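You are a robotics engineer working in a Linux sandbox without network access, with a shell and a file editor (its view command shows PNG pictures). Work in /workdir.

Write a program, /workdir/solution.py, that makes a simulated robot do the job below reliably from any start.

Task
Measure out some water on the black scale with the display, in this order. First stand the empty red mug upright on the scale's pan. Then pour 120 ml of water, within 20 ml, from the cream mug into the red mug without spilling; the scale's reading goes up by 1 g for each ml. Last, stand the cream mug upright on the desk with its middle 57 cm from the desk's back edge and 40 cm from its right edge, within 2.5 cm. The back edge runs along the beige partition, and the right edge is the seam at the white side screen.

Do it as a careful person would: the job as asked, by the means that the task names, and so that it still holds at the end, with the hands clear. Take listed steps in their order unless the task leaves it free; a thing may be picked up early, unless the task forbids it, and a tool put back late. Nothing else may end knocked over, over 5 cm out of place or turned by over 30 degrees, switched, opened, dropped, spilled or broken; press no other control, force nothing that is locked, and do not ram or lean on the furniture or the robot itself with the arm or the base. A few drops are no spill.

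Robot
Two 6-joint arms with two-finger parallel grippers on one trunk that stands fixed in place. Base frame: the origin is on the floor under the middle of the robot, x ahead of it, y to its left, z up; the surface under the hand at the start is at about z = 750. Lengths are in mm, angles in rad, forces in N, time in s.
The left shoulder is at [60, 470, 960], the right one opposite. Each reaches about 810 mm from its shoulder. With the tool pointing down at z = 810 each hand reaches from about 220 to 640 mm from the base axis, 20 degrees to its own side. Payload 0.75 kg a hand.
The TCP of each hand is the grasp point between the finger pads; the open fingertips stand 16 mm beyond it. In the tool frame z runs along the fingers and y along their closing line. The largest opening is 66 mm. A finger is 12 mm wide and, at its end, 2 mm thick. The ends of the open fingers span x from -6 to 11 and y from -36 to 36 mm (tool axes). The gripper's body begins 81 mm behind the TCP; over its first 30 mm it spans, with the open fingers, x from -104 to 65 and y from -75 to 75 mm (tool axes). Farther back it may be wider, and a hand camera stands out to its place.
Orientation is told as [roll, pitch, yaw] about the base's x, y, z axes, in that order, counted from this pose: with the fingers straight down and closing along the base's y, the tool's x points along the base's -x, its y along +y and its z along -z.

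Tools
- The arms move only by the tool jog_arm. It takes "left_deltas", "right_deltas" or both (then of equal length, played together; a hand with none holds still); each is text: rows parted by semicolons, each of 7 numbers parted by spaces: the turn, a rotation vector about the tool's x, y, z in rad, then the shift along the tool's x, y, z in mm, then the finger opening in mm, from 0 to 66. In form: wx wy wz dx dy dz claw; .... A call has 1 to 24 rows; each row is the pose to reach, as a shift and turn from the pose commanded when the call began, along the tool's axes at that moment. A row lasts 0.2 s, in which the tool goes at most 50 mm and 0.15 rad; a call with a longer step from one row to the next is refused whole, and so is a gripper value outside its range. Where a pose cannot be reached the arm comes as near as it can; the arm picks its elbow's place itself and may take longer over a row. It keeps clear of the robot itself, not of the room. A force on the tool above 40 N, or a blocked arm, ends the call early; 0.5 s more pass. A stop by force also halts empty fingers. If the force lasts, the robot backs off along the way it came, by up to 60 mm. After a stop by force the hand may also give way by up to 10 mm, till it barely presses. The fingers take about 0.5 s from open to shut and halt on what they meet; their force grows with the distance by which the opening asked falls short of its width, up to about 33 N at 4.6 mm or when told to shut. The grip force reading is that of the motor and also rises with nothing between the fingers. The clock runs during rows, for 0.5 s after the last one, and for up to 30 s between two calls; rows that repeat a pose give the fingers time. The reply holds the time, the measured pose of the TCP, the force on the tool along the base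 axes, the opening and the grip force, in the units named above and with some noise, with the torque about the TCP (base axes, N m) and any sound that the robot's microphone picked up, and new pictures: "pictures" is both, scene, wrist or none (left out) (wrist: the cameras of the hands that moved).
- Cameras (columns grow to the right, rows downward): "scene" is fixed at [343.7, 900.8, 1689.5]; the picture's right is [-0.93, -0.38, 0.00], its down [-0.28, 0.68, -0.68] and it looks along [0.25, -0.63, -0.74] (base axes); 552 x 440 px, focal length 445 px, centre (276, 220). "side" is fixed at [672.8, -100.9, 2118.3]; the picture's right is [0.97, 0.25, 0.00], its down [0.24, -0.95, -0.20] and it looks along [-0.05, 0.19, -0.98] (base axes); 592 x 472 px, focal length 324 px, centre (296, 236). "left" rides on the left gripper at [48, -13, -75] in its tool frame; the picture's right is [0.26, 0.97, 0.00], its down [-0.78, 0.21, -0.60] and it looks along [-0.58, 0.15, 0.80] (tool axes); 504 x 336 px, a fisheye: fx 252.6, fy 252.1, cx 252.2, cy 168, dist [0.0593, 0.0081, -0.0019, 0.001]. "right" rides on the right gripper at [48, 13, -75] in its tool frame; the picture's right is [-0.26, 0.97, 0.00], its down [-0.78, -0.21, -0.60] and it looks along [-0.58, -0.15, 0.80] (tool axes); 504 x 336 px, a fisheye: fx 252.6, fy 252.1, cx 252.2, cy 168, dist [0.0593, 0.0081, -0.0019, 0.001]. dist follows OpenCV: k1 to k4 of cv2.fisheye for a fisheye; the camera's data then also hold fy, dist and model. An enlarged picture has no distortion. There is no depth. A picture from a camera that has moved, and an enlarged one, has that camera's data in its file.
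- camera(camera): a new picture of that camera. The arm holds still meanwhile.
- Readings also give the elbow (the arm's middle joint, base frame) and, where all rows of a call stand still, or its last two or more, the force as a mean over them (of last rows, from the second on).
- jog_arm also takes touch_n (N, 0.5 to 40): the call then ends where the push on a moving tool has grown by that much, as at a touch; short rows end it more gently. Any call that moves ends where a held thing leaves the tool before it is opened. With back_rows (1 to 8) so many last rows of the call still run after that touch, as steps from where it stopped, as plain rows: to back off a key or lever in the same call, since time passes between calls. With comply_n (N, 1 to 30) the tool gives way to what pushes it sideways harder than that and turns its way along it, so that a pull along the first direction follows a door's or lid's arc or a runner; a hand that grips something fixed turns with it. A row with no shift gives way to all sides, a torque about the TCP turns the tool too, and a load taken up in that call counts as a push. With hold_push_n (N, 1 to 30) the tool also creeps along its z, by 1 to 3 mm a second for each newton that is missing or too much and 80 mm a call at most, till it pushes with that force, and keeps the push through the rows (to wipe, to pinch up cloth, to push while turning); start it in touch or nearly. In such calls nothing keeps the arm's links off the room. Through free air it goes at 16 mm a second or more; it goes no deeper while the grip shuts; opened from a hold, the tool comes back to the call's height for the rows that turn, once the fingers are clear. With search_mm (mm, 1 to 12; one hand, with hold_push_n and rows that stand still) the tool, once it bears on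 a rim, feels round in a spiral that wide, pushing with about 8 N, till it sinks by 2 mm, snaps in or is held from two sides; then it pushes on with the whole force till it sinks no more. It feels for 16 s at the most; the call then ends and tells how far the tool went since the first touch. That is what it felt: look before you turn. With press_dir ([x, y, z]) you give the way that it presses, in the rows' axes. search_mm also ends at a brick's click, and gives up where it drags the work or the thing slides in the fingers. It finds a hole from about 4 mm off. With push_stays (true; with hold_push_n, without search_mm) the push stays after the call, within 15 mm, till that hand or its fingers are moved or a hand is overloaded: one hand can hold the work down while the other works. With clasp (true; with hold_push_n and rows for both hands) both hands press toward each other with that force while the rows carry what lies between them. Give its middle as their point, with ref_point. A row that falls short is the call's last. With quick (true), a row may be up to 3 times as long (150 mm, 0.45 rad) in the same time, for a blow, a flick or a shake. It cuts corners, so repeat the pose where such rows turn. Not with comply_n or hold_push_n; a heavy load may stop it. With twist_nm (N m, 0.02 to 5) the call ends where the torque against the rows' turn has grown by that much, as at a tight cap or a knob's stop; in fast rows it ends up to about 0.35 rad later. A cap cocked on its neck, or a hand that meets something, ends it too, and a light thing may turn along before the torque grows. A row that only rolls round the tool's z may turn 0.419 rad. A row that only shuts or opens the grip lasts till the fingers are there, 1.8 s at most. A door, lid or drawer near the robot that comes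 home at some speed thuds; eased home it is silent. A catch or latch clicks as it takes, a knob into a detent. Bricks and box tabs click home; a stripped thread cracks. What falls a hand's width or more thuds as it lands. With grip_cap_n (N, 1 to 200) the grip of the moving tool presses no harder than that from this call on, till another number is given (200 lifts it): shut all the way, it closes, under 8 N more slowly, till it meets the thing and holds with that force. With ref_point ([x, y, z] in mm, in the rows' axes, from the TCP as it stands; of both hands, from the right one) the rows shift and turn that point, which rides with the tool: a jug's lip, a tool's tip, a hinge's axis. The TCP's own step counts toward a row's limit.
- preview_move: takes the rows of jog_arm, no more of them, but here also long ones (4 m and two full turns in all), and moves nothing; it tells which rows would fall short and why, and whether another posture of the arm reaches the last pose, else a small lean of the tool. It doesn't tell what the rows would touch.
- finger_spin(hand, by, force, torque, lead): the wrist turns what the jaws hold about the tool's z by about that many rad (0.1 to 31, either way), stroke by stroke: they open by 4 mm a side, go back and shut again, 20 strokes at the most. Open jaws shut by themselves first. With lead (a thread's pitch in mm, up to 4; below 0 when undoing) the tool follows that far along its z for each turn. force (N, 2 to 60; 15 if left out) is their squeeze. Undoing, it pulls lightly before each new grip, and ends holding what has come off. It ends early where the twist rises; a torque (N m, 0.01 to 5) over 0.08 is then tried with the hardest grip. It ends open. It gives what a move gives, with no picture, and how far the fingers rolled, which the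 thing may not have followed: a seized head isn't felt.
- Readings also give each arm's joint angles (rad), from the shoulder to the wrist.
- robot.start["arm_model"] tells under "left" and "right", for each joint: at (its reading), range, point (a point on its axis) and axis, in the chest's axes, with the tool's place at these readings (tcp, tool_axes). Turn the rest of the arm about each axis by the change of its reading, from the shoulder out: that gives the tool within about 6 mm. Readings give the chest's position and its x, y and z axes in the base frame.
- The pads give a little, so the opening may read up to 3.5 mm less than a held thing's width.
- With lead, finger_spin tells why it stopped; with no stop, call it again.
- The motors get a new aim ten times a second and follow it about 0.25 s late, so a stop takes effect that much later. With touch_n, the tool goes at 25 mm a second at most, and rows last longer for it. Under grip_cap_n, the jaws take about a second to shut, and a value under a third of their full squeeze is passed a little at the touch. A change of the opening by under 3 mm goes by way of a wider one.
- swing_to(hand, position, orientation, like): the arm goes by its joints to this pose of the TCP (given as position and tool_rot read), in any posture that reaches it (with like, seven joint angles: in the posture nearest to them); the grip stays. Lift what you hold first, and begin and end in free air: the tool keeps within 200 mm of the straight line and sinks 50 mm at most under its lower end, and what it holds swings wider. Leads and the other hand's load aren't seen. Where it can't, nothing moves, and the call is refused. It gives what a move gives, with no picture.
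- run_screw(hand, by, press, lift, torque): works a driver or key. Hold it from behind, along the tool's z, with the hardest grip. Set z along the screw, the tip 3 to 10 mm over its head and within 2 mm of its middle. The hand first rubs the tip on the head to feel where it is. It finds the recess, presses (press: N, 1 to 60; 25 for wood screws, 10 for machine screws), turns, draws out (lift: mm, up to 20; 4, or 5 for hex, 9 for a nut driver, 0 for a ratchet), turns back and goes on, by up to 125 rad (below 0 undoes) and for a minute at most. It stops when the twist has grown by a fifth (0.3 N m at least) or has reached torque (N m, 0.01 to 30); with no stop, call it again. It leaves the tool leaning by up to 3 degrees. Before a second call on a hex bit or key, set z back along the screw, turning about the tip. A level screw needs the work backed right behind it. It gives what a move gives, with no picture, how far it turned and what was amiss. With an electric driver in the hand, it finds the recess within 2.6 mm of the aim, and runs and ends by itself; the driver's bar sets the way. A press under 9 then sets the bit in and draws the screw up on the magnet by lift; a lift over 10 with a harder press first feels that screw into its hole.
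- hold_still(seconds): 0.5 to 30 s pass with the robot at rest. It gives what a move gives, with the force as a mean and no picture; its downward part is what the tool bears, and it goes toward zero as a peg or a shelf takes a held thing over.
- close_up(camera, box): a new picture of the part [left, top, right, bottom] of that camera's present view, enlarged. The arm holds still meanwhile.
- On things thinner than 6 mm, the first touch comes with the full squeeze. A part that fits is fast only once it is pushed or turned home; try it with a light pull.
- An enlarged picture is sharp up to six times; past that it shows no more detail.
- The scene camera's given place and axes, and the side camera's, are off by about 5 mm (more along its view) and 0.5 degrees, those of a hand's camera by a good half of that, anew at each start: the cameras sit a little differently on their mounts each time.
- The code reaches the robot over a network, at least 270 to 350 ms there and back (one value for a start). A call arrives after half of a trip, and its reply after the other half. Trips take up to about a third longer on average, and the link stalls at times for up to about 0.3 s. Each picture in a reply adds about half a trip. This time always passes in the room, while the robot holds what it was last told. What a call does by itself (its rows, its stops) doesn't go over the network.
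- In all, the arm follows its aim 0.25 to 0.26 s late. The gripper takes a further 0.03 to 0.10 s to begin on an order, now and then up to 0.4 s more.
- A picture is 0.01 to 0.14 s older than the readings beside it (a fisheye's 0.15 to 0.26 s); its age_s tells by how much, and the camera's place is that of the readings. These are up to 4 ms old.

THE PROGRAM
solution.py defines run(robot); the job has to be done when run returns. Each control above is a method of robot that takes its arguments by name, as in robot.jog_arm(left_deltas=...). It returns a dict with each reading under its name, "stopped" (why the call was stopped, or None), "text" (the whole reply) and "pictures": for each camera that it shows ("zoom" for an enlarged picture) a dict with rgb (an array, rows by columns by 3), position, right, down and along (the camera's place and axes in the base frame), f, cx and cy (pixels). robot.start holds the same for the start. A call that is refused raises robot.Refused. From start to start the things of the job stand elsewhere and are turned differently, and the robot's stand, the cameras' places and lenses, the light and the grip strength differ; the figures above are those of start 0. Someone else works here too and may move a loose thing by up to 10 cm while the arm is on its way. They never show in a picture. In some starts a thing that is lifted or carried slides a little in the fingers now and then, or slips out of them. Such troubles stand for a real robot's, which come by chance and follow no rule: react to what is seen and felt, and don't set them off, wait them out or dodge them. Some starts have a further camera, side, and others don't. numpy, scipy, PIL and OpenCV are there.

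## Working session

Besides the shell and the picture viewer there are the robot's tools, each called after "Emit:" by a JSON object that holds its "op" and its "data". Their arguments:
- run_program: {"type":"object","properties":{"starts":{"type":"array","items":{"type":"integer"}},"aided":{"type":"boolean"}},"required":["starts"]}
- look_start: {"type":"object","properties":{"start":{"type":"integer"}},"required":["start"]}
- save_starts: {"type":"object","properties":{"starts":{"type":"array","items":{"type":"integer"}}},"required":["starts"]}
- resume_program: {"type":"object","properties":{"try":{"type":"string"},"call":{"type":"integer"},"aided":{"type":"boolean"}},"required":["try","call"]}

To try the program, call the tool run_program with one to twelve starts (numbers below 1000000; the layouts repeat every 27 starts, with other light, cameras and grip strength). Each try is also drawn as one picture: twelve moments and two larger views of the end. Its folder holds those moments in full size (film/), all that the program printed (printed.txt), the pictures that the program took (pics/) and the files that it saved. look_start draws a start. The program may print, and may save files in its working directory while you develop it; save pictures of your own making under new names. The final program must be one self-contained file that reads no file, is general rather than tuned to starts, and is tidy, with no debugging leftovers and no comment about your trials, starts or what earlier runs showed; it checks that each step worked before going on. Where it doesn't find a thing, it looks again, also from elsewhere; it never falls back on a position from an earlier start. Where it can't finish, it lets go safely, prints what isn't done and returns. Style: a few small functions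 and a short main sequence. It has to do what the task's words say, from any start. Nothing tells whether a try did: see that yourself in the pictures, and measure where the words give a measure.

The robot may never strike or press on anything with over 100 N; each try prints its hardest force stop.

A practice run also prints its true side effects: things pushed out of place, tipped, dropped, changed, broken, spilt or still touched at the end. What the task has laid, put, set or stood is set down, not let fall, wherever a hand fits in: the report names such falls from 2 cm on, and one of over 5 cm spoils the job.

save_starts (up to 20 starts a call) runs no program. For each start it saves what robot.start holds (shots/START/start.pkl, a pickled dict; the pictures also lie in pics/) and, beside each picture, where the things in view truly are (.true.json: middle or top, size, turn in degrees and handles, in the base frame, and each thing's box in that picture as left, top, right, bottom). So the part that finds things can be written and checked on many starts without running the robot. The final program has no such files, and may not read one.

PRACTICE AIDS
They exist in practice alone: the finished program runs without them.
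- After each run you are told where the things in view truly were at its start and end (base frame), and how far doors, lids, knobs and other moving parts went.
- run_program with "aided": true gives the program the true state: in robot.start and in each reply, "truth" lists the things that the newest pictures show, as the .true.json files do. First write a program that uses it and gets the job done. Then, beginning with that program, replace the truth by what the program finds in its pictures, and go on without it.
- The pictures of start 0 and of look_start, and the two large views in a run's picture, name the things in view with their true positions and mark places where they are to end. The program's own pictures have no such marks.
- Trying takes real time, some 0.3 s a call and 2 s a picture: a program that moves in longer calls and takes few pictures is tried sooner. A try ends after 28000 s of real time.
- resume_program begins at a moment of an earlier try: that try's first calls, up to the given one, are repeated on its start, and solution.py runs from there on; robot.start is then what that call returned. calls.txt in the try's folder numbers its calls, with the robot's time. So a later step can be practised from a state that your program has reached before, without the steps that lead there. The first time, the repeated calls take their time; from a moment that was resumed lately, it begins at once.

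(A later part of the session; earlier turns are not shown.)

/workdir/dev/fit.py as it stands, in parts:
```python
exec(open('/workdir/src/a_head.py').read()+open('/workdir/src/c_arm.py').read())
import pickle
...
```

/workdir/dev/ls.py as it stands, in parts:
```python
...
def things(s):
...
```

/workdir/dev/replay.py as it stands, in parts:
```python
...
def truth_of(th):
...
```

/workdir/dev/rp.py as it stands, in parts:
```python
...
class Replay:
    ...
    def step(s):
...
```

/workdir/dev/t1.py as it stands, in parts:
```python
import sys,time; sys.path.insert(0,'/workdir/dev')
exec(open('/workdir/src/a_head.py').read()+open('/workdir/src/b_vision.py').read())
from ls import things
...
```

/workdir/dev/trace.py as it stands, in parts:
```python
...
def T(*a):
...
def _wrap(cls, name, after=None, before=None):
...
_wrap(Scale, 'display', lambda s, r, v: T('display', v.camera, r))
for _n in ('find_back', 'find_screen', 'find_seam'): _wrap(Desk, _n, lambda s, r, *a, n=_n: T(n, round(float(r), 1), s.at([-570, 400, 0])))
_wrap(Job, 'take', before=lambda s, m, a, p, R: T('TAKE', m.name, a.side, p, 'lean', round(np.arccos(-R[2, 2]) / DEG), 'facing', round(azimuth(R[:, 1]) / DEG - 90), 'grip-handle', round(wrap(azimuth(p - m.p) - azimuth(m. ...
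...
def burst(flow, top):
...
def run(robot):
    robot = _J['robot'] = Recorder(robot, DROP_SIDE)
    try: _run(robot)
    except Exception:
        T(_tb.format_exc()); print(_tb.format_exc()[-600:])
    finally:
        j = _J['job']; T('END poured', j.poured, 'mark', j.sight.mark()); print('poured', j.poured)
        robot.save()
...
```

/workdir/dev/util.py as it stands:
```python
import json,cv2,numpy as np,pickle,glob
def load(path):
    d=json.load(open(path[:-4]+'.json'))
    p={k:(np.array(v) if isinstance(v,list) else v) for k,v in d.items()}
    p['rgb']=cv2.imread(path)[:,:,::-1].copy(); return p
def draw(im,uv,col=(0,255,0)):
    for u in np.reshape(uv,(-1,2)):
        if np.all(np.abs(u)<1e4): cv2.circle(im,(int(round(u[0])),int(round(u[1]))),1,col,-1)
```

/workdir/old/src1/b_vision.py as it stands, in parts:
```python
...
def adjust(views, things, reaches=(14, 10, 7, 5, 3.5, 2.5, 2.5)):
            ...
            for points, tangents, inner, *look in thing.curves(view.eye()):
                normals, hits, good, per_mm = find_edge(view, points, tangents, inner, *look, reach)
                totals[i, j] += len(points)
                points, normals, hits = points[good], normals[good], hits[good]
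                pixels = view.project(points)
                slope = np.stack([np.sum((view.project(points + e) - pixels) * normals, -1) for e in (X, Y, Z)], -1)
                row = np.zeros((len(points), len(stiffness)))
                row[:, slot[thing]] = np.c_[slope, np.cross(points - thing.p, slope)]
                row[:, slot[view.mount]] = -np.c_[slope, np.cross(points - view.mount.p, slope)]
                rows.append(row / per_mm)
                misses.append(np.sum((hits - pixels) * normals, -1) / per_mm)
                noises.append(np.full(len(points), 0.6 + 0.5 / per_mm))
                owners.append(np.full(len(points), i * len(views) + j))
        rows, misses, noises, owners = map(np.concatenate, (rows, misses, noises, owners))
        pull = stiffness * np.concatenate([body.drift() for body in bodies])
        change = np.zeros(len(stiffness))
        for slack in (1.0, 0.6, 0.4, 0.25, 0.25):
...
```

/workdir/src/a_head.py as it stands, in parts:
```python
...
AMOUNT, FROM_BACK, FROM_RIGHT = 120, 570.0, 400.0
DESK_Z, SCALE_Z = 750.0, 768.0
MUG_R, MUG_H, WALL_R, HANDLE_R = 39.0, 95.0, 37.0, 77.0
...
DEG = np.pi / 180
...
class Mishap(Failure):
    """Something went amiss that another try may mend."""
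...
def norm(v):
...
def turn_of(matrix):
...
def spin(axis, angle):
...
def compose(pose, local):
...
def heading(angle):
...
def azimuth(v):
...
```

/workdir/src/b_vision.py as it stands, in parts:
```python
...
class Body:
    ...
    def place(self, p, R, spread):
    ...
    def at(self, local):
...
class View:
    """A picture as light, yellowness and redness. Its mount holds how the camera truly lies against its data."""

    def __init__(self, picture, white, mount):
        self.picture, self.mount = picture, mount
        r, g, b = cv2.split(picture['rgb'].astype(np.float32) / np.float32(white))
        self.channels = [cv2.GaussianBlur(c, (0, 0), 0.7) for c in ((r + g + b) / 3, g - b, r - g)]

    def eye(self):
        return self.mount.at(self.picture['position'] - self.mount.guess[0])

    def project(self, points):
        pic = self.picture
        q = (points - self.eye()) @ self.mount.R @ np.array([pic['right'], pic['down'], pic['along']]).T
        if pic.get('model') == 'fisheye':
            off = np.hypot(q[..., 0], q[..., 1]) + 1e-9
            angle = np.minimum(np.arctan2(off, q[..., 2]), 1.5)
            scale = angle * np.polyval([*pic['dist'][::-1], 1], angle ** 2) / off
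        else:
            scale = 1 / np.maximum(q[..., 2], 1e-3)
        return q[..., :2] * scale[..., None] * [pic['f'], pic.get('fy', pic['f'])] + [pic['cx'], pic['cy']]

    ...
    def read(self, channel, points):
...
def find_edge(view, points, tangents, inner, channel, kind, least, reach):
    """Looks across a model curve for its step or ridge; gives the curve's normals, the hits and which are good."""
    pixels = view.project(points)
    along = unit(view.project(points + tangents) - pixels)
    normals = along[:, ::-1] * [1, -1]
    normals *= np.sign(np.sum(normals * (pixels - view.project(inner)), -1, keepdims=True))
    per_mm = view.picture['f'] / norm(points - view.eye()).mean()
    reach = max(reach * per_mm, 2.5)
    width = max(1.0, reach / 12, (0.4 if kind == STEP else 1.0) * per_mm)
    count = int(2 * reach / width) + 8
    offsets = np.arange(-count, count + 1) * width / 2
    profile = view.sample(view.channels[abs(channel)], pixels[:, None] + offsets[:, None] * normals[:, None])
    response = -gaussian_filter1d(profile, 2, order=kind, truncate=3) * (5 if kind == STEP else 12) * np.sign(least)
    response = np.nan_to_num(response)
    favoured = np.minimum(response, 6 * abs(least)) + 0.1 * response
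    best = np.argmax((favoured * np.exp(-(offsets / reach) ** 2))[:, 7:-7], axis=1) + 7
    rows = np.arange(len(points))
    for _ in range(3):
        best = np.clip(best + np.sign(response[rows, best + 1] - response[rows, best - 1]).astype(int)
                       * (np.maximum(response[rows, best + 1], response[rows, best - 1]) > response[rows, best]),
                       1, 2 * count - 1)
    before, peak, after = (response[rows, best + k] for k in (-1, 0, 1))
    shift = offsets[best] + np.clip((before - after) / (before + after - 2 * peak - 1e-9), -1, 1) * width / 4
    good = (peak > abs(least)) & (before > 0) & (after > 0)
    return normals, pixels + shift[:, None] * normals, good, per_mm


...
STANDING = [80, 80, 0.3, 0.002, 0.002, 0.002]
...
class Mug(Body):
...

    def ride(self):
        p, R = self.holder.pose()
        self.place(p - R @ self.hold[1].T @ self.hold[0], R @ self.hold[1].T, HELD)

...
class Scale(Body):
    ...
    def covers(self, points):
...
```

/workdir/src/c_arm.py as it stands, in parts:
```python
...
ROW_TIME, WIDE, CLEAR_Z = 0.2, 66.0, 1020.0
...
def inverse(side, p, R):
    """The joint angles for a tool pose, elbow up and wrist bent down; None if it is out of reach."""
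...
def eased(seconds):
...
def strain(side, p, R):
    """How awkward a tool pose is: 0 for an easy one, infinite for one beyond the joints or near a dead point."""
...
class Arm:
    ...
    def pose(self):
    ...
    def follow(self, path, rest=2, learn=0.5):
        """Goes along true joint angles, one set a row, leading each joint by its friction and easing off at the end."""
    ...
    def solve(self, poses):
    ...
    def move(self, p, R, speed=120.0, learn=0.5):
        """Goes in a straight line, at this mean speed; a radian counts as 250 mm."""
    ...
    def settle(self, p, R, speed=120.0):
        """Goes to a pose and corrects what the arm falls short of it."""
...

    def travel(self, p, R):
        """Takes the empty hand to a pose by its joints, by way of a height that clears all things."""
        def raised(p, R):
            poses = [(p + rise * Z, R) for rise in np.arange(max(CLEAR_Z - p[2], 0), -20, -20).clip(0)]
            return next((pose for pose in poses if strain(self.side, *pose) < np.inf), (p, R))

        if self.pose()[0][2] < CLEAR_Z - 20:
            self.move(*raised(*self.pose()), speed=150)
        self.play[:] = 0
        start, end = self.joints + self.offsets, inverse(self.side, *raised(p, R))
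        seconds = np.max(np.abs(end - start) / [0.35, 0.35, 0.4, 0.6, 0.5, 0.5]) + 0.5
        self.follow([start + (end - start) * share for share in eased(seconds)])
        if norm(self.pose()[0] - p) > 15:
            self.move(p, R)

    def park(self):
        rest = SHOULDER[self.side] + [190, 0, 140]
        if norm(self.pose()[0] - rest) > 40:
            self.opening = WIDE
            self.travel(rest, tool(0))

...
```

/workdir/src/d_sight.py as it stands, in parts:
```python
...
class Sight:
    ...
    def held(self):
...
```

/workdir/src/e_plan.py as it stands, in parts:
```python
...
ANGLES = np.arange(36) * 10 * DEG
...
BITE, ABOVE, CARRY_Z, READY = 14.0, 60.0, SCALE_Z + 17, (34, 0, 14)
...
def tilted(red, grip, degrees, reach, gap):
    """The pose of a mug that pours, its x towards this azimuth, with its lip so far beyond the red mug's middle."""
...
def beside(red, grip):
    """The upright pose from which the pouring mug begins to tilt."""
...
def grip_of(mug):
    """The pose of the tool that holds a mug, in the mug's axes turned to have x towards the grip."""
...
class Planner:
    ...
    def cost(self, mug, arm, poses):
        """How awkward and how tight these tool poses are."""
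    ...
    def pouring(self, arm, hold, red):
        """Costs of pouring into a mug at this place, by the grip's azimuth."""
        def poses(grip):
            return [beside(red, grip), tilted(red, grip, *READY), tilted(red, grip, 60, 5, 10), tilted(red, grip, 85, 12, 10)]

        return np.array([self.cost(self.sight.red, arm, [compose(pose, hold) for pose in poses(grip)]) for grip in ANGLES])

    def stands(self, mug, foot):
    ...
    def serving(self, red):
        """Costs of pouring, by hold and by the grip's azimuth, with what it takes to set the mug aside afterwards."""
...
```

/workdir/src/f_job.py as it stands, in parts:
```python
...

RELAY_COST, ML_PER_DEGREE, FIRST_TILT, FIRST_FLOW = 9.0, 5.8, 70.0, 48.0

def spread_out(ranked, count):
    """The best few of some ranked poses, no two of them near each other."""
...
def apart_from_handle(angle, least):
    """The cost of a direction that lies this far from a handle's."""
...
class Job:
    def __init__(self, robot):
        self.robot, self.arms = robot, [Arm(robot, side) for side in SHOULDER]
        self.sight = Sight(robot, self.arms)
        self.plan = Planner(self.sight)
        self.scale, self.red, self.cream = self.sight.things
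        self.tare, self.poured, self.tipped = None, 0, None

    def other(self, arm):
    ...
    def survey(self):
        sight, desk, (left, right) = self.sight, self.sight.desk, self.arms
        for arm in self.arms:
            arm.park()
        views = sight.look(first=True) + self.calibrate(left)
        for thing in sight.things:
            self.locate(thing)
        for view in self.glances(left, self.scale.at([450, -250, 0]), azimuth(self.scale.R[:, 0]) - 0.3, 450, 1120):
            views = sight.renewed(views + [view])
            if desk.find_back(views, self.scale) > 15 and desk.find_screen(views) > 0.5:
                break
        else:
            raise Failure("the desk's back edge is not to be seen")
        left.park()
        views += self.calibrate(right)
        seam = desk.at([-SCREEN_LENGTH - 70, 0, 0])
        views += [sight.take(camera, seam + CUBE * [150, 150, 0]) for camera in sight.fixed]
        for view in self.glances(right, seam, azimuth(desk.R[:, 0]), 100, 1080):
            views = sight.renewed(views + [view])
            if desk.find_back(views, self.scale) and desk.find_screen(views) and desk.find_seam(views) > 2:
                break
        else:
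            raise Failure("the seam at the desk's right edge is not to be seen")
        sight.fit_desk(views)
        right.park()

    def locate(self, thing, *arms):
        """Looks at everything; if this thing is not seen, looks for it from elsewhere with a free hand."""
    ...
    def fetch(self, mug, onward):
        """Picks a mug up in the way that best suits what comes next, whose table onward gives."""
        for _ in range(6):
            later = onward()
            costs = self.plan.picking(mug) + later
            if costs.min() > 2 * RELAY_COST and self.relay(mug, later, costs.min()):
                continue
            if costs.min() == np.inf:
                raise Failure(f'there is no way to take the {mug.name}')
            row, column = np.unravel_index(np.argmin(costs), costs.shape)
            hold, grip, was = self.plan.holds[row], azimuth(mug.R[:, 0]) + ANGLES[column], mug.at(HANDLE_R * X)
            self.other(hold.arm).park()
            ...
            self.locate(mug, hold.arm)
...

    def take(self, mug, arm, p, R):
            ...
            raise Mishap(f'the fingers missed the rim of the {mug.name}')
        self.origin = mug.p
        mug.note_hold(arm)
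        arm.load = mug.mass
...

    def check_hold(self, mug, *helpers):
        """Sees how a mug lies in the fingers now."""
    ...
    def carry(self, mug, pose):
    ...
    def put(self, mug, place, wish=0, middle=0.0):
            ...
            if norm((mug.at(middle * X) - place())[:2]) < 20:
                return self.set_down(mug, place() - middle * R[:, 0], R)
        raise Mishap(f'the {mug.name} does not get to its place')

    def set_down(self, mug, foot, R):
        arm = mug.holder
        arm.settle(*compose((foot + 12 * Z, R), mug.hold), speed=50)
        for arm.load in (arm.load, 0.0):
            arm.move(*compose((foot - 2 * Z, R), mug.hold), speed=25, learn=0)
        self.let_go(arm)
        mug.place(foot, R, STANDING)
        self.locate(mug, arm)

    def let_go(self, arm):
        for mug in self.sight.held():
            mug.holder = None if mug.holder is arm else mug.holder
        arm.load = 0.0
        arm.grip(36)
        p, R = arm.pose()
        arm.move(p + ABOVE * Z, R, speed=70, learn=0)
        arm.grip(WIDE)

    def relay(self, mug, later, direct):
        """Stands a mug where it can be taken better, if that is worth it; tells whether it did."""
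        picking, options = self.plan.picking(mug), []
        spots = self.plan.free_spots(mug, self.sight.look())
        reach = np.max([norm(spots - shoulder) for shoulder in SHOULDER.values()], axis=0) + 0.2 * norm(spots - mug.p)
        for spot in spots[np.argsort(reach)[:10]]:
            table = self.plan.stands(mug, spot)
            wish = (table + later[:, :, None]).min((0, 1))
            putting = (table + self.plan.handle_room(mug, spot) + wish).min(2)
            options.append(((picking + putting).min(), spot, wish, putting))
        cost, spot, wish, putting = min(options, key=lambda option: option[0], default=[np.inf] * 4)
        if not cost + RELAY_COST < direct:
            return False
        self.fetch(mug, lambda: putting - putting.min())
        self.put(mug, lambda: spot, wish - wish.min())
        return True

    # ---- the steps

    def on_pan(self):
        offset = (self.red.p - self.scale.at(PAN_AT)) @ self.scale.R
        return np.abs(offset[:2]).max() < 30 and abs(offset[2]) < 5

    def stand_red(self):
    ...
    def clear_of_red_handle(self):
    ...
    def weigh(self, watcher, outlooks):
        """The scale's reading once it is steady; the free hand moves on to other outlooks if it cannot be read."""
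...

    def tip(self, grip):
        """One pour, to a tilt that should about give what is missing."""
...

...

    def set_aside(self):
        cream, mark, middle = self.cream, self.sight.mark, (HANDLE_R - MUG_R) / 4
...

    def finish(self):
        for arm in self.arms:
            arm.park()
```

View /workdir/tmp/m.png

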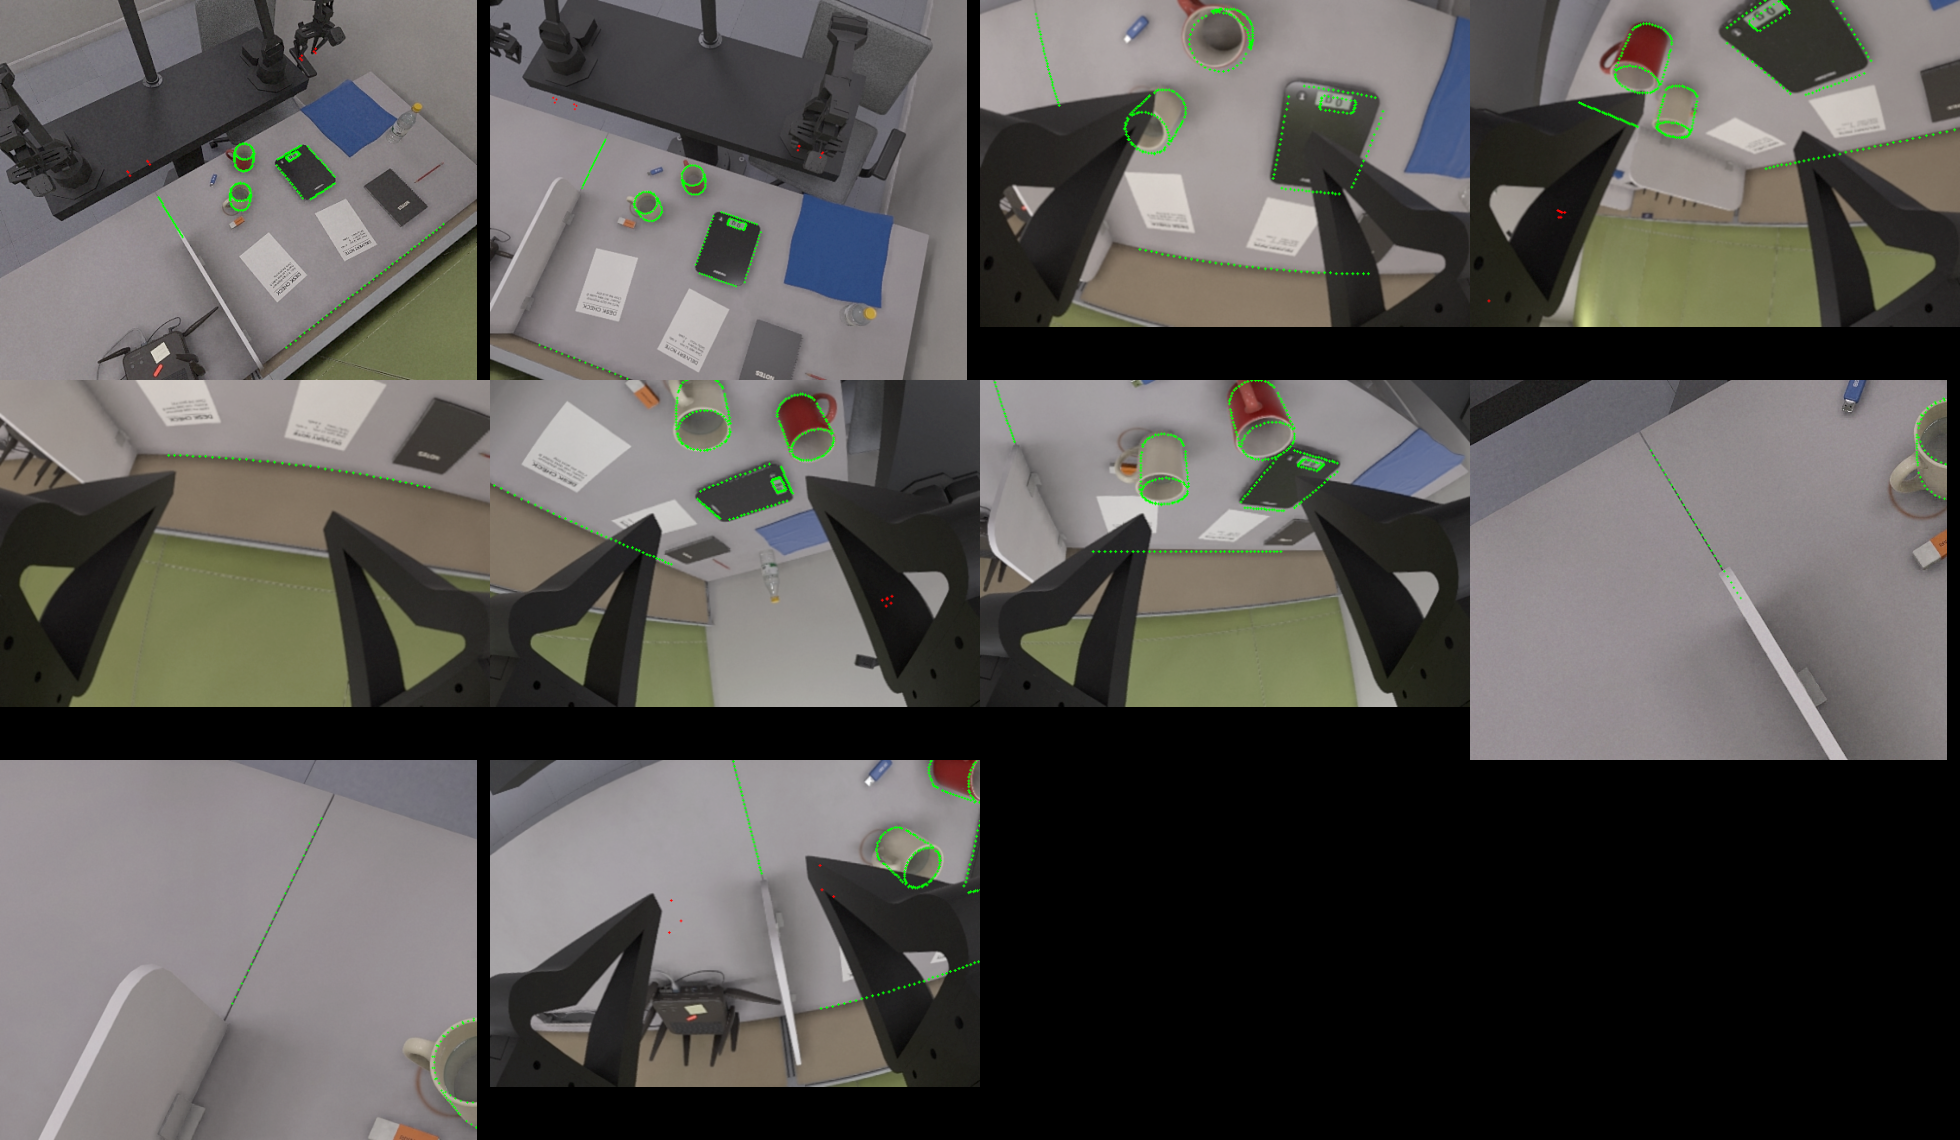

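```bash
cd /workdir; python - <<'EOF'
s=open('src/b_vision.py').read()
s=s.replace('''    def eye(self):
        return self.mount.at(self.picture['position'] - self.mount.guess[0])

''','').replace('view.eye()','view.mount.p').replace('self.eye()','self.mount.p')
s=s.replace("Its mount holds how the camera truly lies against its data.","Its mount is the camera's true place and its turn from its data.")
open('src/b_vision.py','w').write(s)
EOF
sed -i 's/v\.eye()/v.mount.p/' dev/*.py; cd dev; python t6.py 016_start4; for s in 3 4; do python rp.py 016_start$s; grep "look\|TAKE\|END" ../tmp/trace.txt | sed 's/ t=.....//; s/look [a-z ]*|//' | cut -c1-220 | grep play; done
```

```text
scene [ 4.5 -2.1  0.3] [ 0.02 -0.85  0.31] side [ 0.7 -1.5  4.4] [ 0.41 -0.18 -0.09] desk [0. 0. 0.] [0. 0. 0.]
[0.   0.   0.   0.   0.   0.01 2.38 3.11 4.55 4.66 4.97 5.18]
scene [ 3.5 -5.1 -2.6] [ 0.15 -0.83  0.27] side [1.6 3.4 4.7] [ 0.17 -0.12 -0.02] desk [-5.3 -1.5 -0. ] [-0. -0. -0.]
[46. 49. 43.  1.  0.  0. 27. 34. 43. 46.] ['scene', 'side', 'left', 'left', 'left', 'right', 'right', 'scene', 'side', 'right'] [438.36 155.47 749.62]
[ 11]  scale lescsi [9 2 0]| red lescsi [7 2 1] h-1| cream lesisc [8 2 1] h-0 | play l [-0.  0.  0. -0.  0.  0.]
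[ 17]  scale lescsi [7 4 0]| red sclesi [4 3 1] h-1| cream silesc [6 3 1] h-0 | play l [ 0.  -0.  -0.   0.3 -0.1 -0.1]
[ 29]  scale scsi [8 5 0]| red scsi [7 3 0] h4| cream scsi [8 3 0] h5 | play l [0. 0. 0. 0. 0. 0.]
[ 35]  scale scrisi [6 2 0]| red scrisi [4 0 0] h4| cream risi [5 1 0] h-0 | play r [ 0.  0. -0. -0. -0.  0.]
[ 40]  scale riscsi [6 1 0]| red scrisi [3 1 0] h-1| cream riscsi [6 0 1] h-0 | play r [-0.   0.   0.  -0.2 -0.   0.1]
[ 47]  scale scsi [7 3 0]| red scsi [6 1 0] h4| cream scrisi [8 1 1] h5 | play r [-0.   0.   0.  -0.2  0.   0.1]
[ 56]  scale sclesi [ 7  3 -1]| red silesc [5 1 0] h4| cream lesisc [5 1 1] h-0 | play l [-0.1  0.  -0.  -0.3  0.1  0.1]
[ 64]  scale sclesi [ 7  3 -1]| red siscle [ 2  4 -1] h-11 tilt 2.3/1 hold [34.7  0.  80.5] gap 4.2| cream sisc [6 1 1] h-0 | play l [-0.1  0.1 -0.  -0.3  0.2 -0.1]
[ 69]  scale scsi [ 6  3 -1]| red siscle [2 3 2] h-11 tilt 1.3/1 hold [34.9 -0.  80.2] gap 4.2| cream sisc [7 1 1] h5 | play l [ 0.2  0.  -0.3  0.6 -0.4  0.2]
[ 79]  scale scsi [ 6  3 -1]| red silesc [5 3 0] h-2| cream sisc [7 1 1] h5 | play l [ 0.   0.  -0.1  0.3 -0.2  0.1]
[ 88]  scale scsi [ 6  3 -1]| red scsi [5 3 0] h-2| cream lesc [6 1 1] h-0 | play l [-0.1 -0.   0.  -0.4  0.1 -0. ]
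[ 96]  scale scsi [ 6  3 -1]| red scsi [5 3 0] h-2| cream scle [-1  0 -3] h-21 tilt 3.5/2 hold [35.7 -0.  74.6] gap 5.0 | play l [ 0.2  0.1  0.  -1.3  0.2  0.1]
[108]  scale scrisi [ 7  3 -1]| red siscri [7 3 0] h3| cream lescsiri [ 5 -4  2] h-26 tilt 1.5/2 hold [33.1 -0.  73.1] gap 4.4 | play l [ 0.4  0.3 -0.3  1.4 -1.   0.4] | play r [ 0.   0.  -0.  -0.1 -0.1 -0.1]
[122]  scale scrisi [ 6  3 -1]| red lesirisc [6 2 0] h-2| cream riscle [ 1 -5 -3] h-24 tilt 30.9/30 hold [34.5  0.  76.3] gap 4.4 | play l [ 0.4  0.3 -0.3 -0.8 -0.2  0.7] | play r [ 0.   0.  -0.  -0.  -0.1 -0. ]
[129]  scale scsiri [ 6  3 -1]| red lesirisc [5 2 0] h-2| cream riscle [ 4 -6 -5] h-23 tilt 34.1/34 hold [34.  0. 76.] gap 4.4 | play l [ 0.3  0.6 -0.4 -0.6 -0.5 -0.2] | play r [ 0.   0.  -0.  -0.  -0.1 -0. ]
[147]  scale lesi [ 6  4 -1]| red lescsi [4 2 0] h-7| cream silesc [ 2 -6 -2] h-30 tilt 2.6/1 hold [34.5  0.  77.1] gap 3.6 | play l [-0.1  0.2 -0.1 -0.2  0.3  0.1]
[157]  scale lescsi [ 6  4 -1]| red lescsi [4 3 0] h-7| cream  [ 4 -5 55] h-29 tilt 1.9/0 hold [35.   0.  78.7] gap 65.5 | play l [-0.2 -0.2 -0.   0.3  0.4 -0.2]
[ 12]  scale lesisc [-1 -1  0]| red sile [-4 -3  1] h1| cream lescsi [-4 -2  1] h-0 | play l [-0.  -0.   0.   0.2 -0.   0. ]
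[ 18]  scale lesisc [ 5 -1  0]| red lescsi [ 2 -3  1] h1| cream scsile [ 2 -2  0] h-0 | play l [-0.  -0.1 -0.1  0.1 -0.1 -0. ]
[ 29]  scale sisc [ 6 -1  0]| red sc [ 3 -1  1] h1| cream scsi [ 3 -1  0] h-0 | play l [0. 0. 0. 0. 0. 0.]
[ 35]  scale risisc [7 1 0]| red riscsi [5 0 1] h1| cream riscsi [6 0 0] h-0 | play r [ 0.  -0.   0.  -0.  -0.1  0. ]
[ 40]  scale risisc [7 1 0]| red risisc [ 5 -1  1] h1| cream scrisi [ 6 -1  1] h-0 | play r [-0.  -0.  -0.  -0.  -0.   0.1]
[ 47]  scale sisc [9 2 0]| red scsi [7 0 1] h1| cream riscsi [7 1 1] h-0 | play r [-0.  -0.  -0.   0.1  0.   0. ]
[ 56]  scale sisc [8 1 0]| red siscle [ 9 -3  1] h6| cream lescsi [ 7 -1  1] h-0 | play l [-0.   0.   0.1 -0.2  0.1  0.1]
[ 64]  scale sisc [8 1 0]| red scsile [10 -2  3] h16 tilt 4.3/1 hold [36.5 -0.  75.1] gap 3.8| cream scsi [ 7 -1  1] h-0 | play l [-0.1  0.1  0.2 -1.3  0.5 -0.1]
[ 71]  scale sisc [8 1 0]| red lesc [10  3  5] h16 tilt 4.0/6 hold [37.8  0.  73.2] gap 3.8| cream scsi [ 7 -1  1] h-0 | play l [-0.1  0.2 -0.2 -0.5 -0.5  0.2]
[ 81]  scale sisc [8 1 0]| red lesisc [8 1 0] h1| cream scsi [7 0 1] h-0 | play l [-0.   0.2  0.  -0.3 -0.   0.1]
[ 90]  scale scsi [ 8  1 -1]| red sisc [8 2 0] h1| cream lesisc [7 0 1] h-0 | play l [-0.  -0.1 -0.  -0.  -0.   0. ]
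[ 98]  scale scsi [ 8  1 -1]| red sisc [8 1 0] h1| cream lesisc [ 8 -1 -1] h1 tilt 3.5/4 hold [35.7 -0.  82.2] gap 5.3 | play l [-0.2 -0.3 -0.2  0.4  0.8  0.3]
[108]  scale scrisi [ 8  1 -1]| red sisc [8 2 0] h1| cream lesirisc [8 1 1] h4 tilt 8.1/9 hold [36.1 -0.  86.4] gap 4.1 | play l [-0.3 -0.1 -0.2  0.4  0.4  0.2] | play r [ 0.  -0.  -0.  -0.1  0.  -0. ]
[123]  scale siscri [ 7  1 -1]| red lerisisc [7 1 0] h-4| cream silerisc [8 0 0] h2 tilt 31.7/33 hold [34.5  0.  86.4] gap 4.1 | play l [ 0.1  0.3 -0.3 -0.2  0.1  0.7] | play r [ 0.   0.   0.  -0.1 -0.  -0. ]
[130]  scale siscri [ 7  1 -1]| red lesirisc [7 1 0] h-4| cream lerisc [9 2 0] h3 tilt 34.0/35 hold [35.5  0.  85.3] gap 4.1 | play l [-0.   0.3 -0.3 -0.1  0.2  0.7] | play r [ 0.   0.   0.  -0.1  0.  -0.1]
[147]  scale scsi [ 8  1 -1]| red sisc [8 2 0] h1| cream lesisc [ 8 -1  0] h3 tilt 6.7/7 hold [36.1  0.  91.3] gap 3.6 | play l [-0.2 -0.1 -0.  -0.   0.7  0.2]
[157]  scale scsi [ 8  1 -1]| red sisc [8 2 0] h1| cream lescsi [ 7 -1  0] h1 | play l [-0.   0.1  0.1 -0.   0.2  0.1]Traceback (most recent call last):
  File "/workdir/dev/rp.py", line 60, in <module>
    try: _run(robot)
         ~~~~^^^^^^^
  File "sol", line 1256, in run
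  File "sol", line 1242, in set_aside
  File "sol", line 1114, in put
  File "sol", line 1094, in check_hold
Mishap: the cream is not in the hand as it should be
```

```bash
cd /workdir/dev; cat > t7.py <<'EOF'
from replay import *
def mugs(r): 
    return [(np.array(t['centre'])-19*heading(t['yaw']*DEG),t['yaw'],t['tilt']) for t in (r.get('truth') or []) if t['name']=='mug'] if isinstance(r,dict) else []
for run in sys.argv[1:]:
    log=pickle.load(open(f'/workdir/runs/{run}/log.pkl','rb'))
    import re
    for line in open(f'/workdir/runs/{run}/trace.txt'):
        if 'TAKE' in line:
            i=int(line[1:4]); p=np.array([float(x) for x in re.search(r'\[([^\]t]*)\] lean',line).group(1).split()]); f=float(re.search(r'facing (\S+)',line).group(1))*DEG
            a=min([m for k in range(i-3,i+1) for m in mugs(log[k][2])],key=lambda m:norm(m[0]-p))
            b=min([m for k in range(i+4,i+10) for m in mugs(log[k][2])],key=lambda m:norm((m[0]-p)[:2]))
            R=spin(Z,f)
            print(run,line[14:].strip(),'| TCP-axis (fwd,left)',((p-a[0])@R)[:2],'moved',((b[0]-a[0])@R)[:2],'turned',b[1]-a[1],'tilt',b[2])
EOF
python t7.py 016_start3 016_start4
```

```text
016_start3 TAKE red left [275.2 221.1 831.2] lean 0 facing -45 grip-handle 172 | TCP-axis (fwd,left) [ 6.5 45.6] moved [10.6  2.5] turned 15.0 tilt 1
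016_start3 TAKE cream left [374.4 119.6 831.5] lean 0 facing -85 grip-handle 87 | TCP-axis (fwd,left) [ 3.9 40.2] moved [15.3 -0.1] turned 21.0 tilt 3
016_start4 TAKE red left [381.7 124.6 831. ] lean 0 facing -95 grip-handle 117 | TCP-axis (fwd,left) [ 4.  41.5] moved [-4.4 -0.3] turned -10.0 tilt 1
016_start4 TAKE cream left [448.5   5.5 830.7] lean 30 facing -70 grip-handle -67 | TCP-axis (fwd,left) [  2.9 -34.6] moved [  4.5 -14. ] turned -1.0 tilt 4
```

```bash
cd /workdir; python - <<'EOF'
s=open('src/c_arm.py').read()
i=s.index('    def travel(self'); j=s.index('    def park(self)')
s=s[:i]+'''    def raised(self, p, R, height):
        """A pose lifted to this height, or as near to it as the arm reaches with ease."""
        poses = [(p + rise * Z, R) for rise in np.arange(height - p[2], 0, -10)]
        return next((pose for pose in poses if strain(self.side, *pose) < np.inf), (p, R))

    def travel(self, p, R):
        """Takes the empty hand to a pose by its joints, by way of a height that clears all things."""
        if self.pose()[0][2] < CLEAR_Z - 20:
            self.move(*self.raised(*self.pose(), CLEAR_Z), speed=150)
        self.play[:] = 0
        start, end = self.joints + self.offsets, inverse(self.side, *self.raised(p, R, CLEAR_Z))
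        seconds = np.max(np.abs(end - start) / [0.35, 0.35, 0.4, 0.6, 0.5, 0.5]) + 0.5
        self.follow([start + (end - start) * share for share in eased(seconds)])
        if norm(self.pose()[0] - p) > 15:
            self.move(p, R)

'''+s[j:]
open('src/c_arm.py','w').write(s)

s=open('src/e_plan.py').read()
s=s.replace('''        return np.array([self.cost(self.sight.red, arm, [compose(pose, hold) for pose in poses(grip)]) for grip in ANGLES])
''','''        detour = 1 - np.cos(ANGLES - azimuth(self.sight.cream.p - red))
        return detour + [self.cost(self.sight.red, arm, [compose(pose, hold) for pose in poses(grip)]) for grip in ANGLES]
''')
open('src/e_plan.py','w').write(s)

s=open('src/f_job.py').read()
s=s.replace("9.0, 5.8, 70.0, 48.0","9.0, 5.8, 66.0, 48.0")
s=s.replace("self.tare, self.poured, self.tipped = None, 0, None","self.origin, self.tare, self.poured, self.reached = None, None, 0, None")
s=s.replace('''        for thing in sight.things:
            self.locate(thing)
''','''        for thing in sight.things:
            if thing not in sight.known:
                self.locate(thing)
''')
s=s.replace("if costs.min() > 2 * RELAY_COST and","if costs.min() > RELAY_COST and").replace("if not cost + RELAY_COST < direct:","if not cost + RELAY_COST / 2 < direct:")
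i=s.index('    def set_down(self'); j=s.index('    def relay(self')
s=s[:i]+'''    def set_down(self, mug, foot, R):
        """Lowers the held mug till it stands, lets the surface take its weight, and lets go."""
        arm = mug.holder
        arm.settle(*compose((foot + 12 * Z, R), mug.hold), speed=50)
        for load in (arm.load, 0.0):
            arm.load = load
            arm.move(*compose((foot - 2 * Z, R), mug.hold), speed=25, learn=0)
        mug.stand(foot, R)
        self.let_go(arm)

    def let_go(self, arm):
        arm.load = 0.0
        arm.grip(36)
        p, R = arm.pose()
        arm.move(*arm.raised(p, R, p[2] + ABOVE), speed=70, learn=0)
        arm.grip(WIDE)

    def put_back(self, mug):
        """Rights the held mug and stands it where it was taken from; if it is gone, notes where it may have landed."""
        arm = mug.holder
        arm.grip(0)
        mug.ride()
        upright = spin(Z, azimuth(mug.R[:, 0] + np.cross(mug.R[:, 1], Z)))
        if arm.gap < 2.5:
            return mug.stand(np.r_[mug.p[:2], SCALE_Z if self.scale.covers(mug.p) else DESK_Z], upright)
        arm.move(arm.pose()[0] + 15 * Z, upright @ mug.hold[1], speed=80)
        self.carry(mug, (self.origin[0] + 20 * Z, self.origin[1]))
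        self.set_down(mug, *self.origin)

    def recover(self):
        """Empties the hands and takes them clear."""
        for arm in self.arms:
            if not any(mug.holder is arm for mug in self.sight.held()):
                if arm.opening < WIDE:
                    self.let_go(arm)
                arm.park()
        for mug in self.sight.held():
            self.put_back(mug)
            self.recover()

    def persist(self, step):
        for tries_left in range(4, -1, -1):
            try:
                if tries_left < 4:
                    self.recover()
                return step()
            except Mishap as mishap:
                if not tries_left:
                    raise
                print(f'Trying again, since {mishap}.')

'''+s[j:]
s=s.replace("        self.origin = mug.p\n","        self.origin = mug.p, mug.R\n")
s=s.replace('''                return self.set_down(mug, place() - middle * R[:, 0], R)
''','''                self.set_down(mug, place() - middle * R[:, 0], R)
                return self.locate(mug, arm)
''')
i=s.index('    def tip(self'); j=s.index('    def set_aside(self')
s=s[:i]+'''    def ready(self, grip, watcher):
        """Brings the cream mug's lip over the red mug, tilted short of flowing, and sees that it is there."""
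        arm = self.cream.holder
        for _ in range(3):
            was = self.red.p
            arm.settle(*compose(tilted(self.red.p, grip, *READY), grip_of(self.cream)), speed=60)
            self.check_hold(self.cream, watcher)
            if not self.sight.seen[self.red] or not self.on_pan() or norm(self.red.p - was) > 25:
                raise Mishap('the red mug is no longer where it was')
            if self.cream.hold[0][2] > MUG_H + 2:
                raise Mishap('the cream mug is sliding out of the fingers')
            p, R = compose(tilted(self.red.p, grip, *READY), grip_of(self.cream))
            if norm(arm.pose()[0] - p) < 6 and norm(turn_of(arm.pose()[1] @ R.T)) < 4 * DEG:
                return

    def tip(self, grip, watcher):
        """One pour, to a tilt that should about give what is missing; notes the tilt that it truly reached."""
        arm, hold = self.cream.holder, grip_of(self.cream)
        flow = self.reached or FIRST_FLOW
        top = flow + min((AMOUNT - self.poured) / ML_PER_DEGREE, 12) if self.reached else FIRST_TILT
        self.reached, steepest = top, compose(tilted(self.red.p, grip, top, 0, 0), hold)[1]
        arm.follow(arm.solve([compose(tilted(self.red.p, grip, *row), hold) for row in burst(flow, top)]), learn=0)
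        self.check_hold(self.cream, watcher)
        self.reached = np.arccos((steepest @ self.cream.hold[1].T)[2, 2]) / DEG

    def pour(self):
        plan, red, cream = self.plan, self.red, self.cream
        self.stand_red()
        self.fetch(cream, lambda: (plan.serving(red.p) + self.clear_of_red_handle()).min(1)[:, None]
                   + apart_from_handle(ANGLES + np.pi, 60))
        arm, watcher = cream.holder, self.other(cream.holder)
        costs = plan.pouring(arm, grip_of(cream), red.p) + self.clear_of_red_handle()
        if costs.min() == np.inf:
            raise Mishap('the red mug cannot be reached with this hold')
        grip = ANGLES[np.argmin(costs)]
        p, R = beside(red.p, grip)
        self.carry(cream, (np.r_[p[:2], CARRY_Z], R @ spin(Z, -azimuth(cream.hold[0]))))
        outlooks = spread_out(plan.outlooks(watcher, grip), 4)
        if outlooks:
            watcher.travel(*outlooks.pop(0))
        self.check_hold(cream, watcher)
        grams = self.weigh(watcher, outlooks)
        self.tare = self.tare or grams
        self.poured = grams - self.tare
        arm.move(*compose(beside(red.p, grip), grip_of(cream)), speed=80)
        while self.poured < AMOUNT - 12 and (self.reached or 0) < 100:
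            self.ready(grip, watcher)
            self.tip(grip, watcher)
            self.poured = self.weigh(watcher, outlooks) - self.tare
            arm.load = cream.mass = 0.55 - self.poured / 1000
        arm.move(*compose(beside(red.p, grip), grip_of(cream)), speed=60)
        watcher.park()

'''+s[j:]
s=s[:s.index('\n    def finish(self')]
open('src/f_job.py','w').write(s)

s=open('src/b_vision.py').read()
s=s.replace('''    def ride(self):''','''    def stand(self, foot, R):
        self.holder = None
        self.place(foot, R, STANDING)

    def ride(self):''')
open('src/b_vision.py','w').write(s)
EOF
cat > src/g_main.py <<'EOF'


def run(robot):
    job = Job(robot)
    steps = [('finding the things and the edges of the desk', job.survey),
             ('standing the red mug on the scale', job.stand_red),
             ('pouring the water', job.pour),
             ('standing the cream mug on its mark', job.set_aside)]
    try:
        while steps:
            job.persist(steps[0][1])
            steps.pop(0)
    except Failure as failure:
        print(f'Not done, since {failure}: {"; ".join(name for name, _ in steps)}.')
    with contextlib.suppress(Failure):
        job.persist(job.recover)
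    verdict = '' if abs(job.poured - AMOUNT) <= 20 else ' That is not the amount that was asked for.'
    print(f'The scale shows {job.poured} ml in the red mug.{verdict}')
EOF
sed -i "s/; print('poured', j.poured)//" dev/trace.py
cat >> dev/trace.py <<'EOF'
_wrap(Job, 'tip', lambda s, r, *a: T('reached', round(s.reached, 1)))
EOF
cat > dev/sum.py <<'EOF'
import sys,glob,re,pickle; sys.path.insert(0,'/workdir/dev')
from replay import *
for d in sorted(sum((glob.glob(f'/workdir/runs/{a}_start*') for a in sys.argv[1:]),[]),key=lambda d:(d[:17],int(d.split('start')[1]))):
    s=int(d.split('start')[1]); out=[]
    for l in open(d+'/trace.txt'):
        t=l[14:].strip()
        if t.startswith('TAKE'): w=t.split(); out.append(f"{w[1][0].upper()}{w[2][0]}{w[w.index('lean')+1]}")
        elif t.startswith('BURST'): out.append('B'+t.split()[2])
        elif t.startswith('reached'): out[-1]+='/'+t.split()[1]
        elif t.startswith('WEIGH'): out.append(t.split()[1])
        elif t.startswith('!!!') or 'Error' in l: out.append(l[:5]+t[:90])
        elif t.startswith('find_seam'): out.append('seam'+t.split()[1])
        elif t.startswith('route') and ', 885]' in t: out.append('HIGH')
        elif t.startswith('END'): out.append(l[5:13])
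    log=pickle.load(open(d+'/log.pkl','rb')); T=truth_of(things(s%27)); goal=T['desk'][0]+spin(Z,T['desk'][1])@[-570,400,0]
    ms=[t for n,k,r in log if isinstance(r,dict) for t in (r.get('truth') or []) if t['name']=='mug' and t['centre'][2]<805][-1:]
    for m in ms:
        c=np.array(m['centre']); e=(c-9.5*heading(m['yaw']*DEG)-goal)[:2]; out.append(f"goal {e.round()} (bbox {norm((c-goal)[:2]):.0f}, axis {norm((c-19*heading(m['yaw']*DEG)-goal)[:2]):.0f})")
    print(d.split('/')[-1],*out)
EOF
./build.sh
```

```text
(no output)
```

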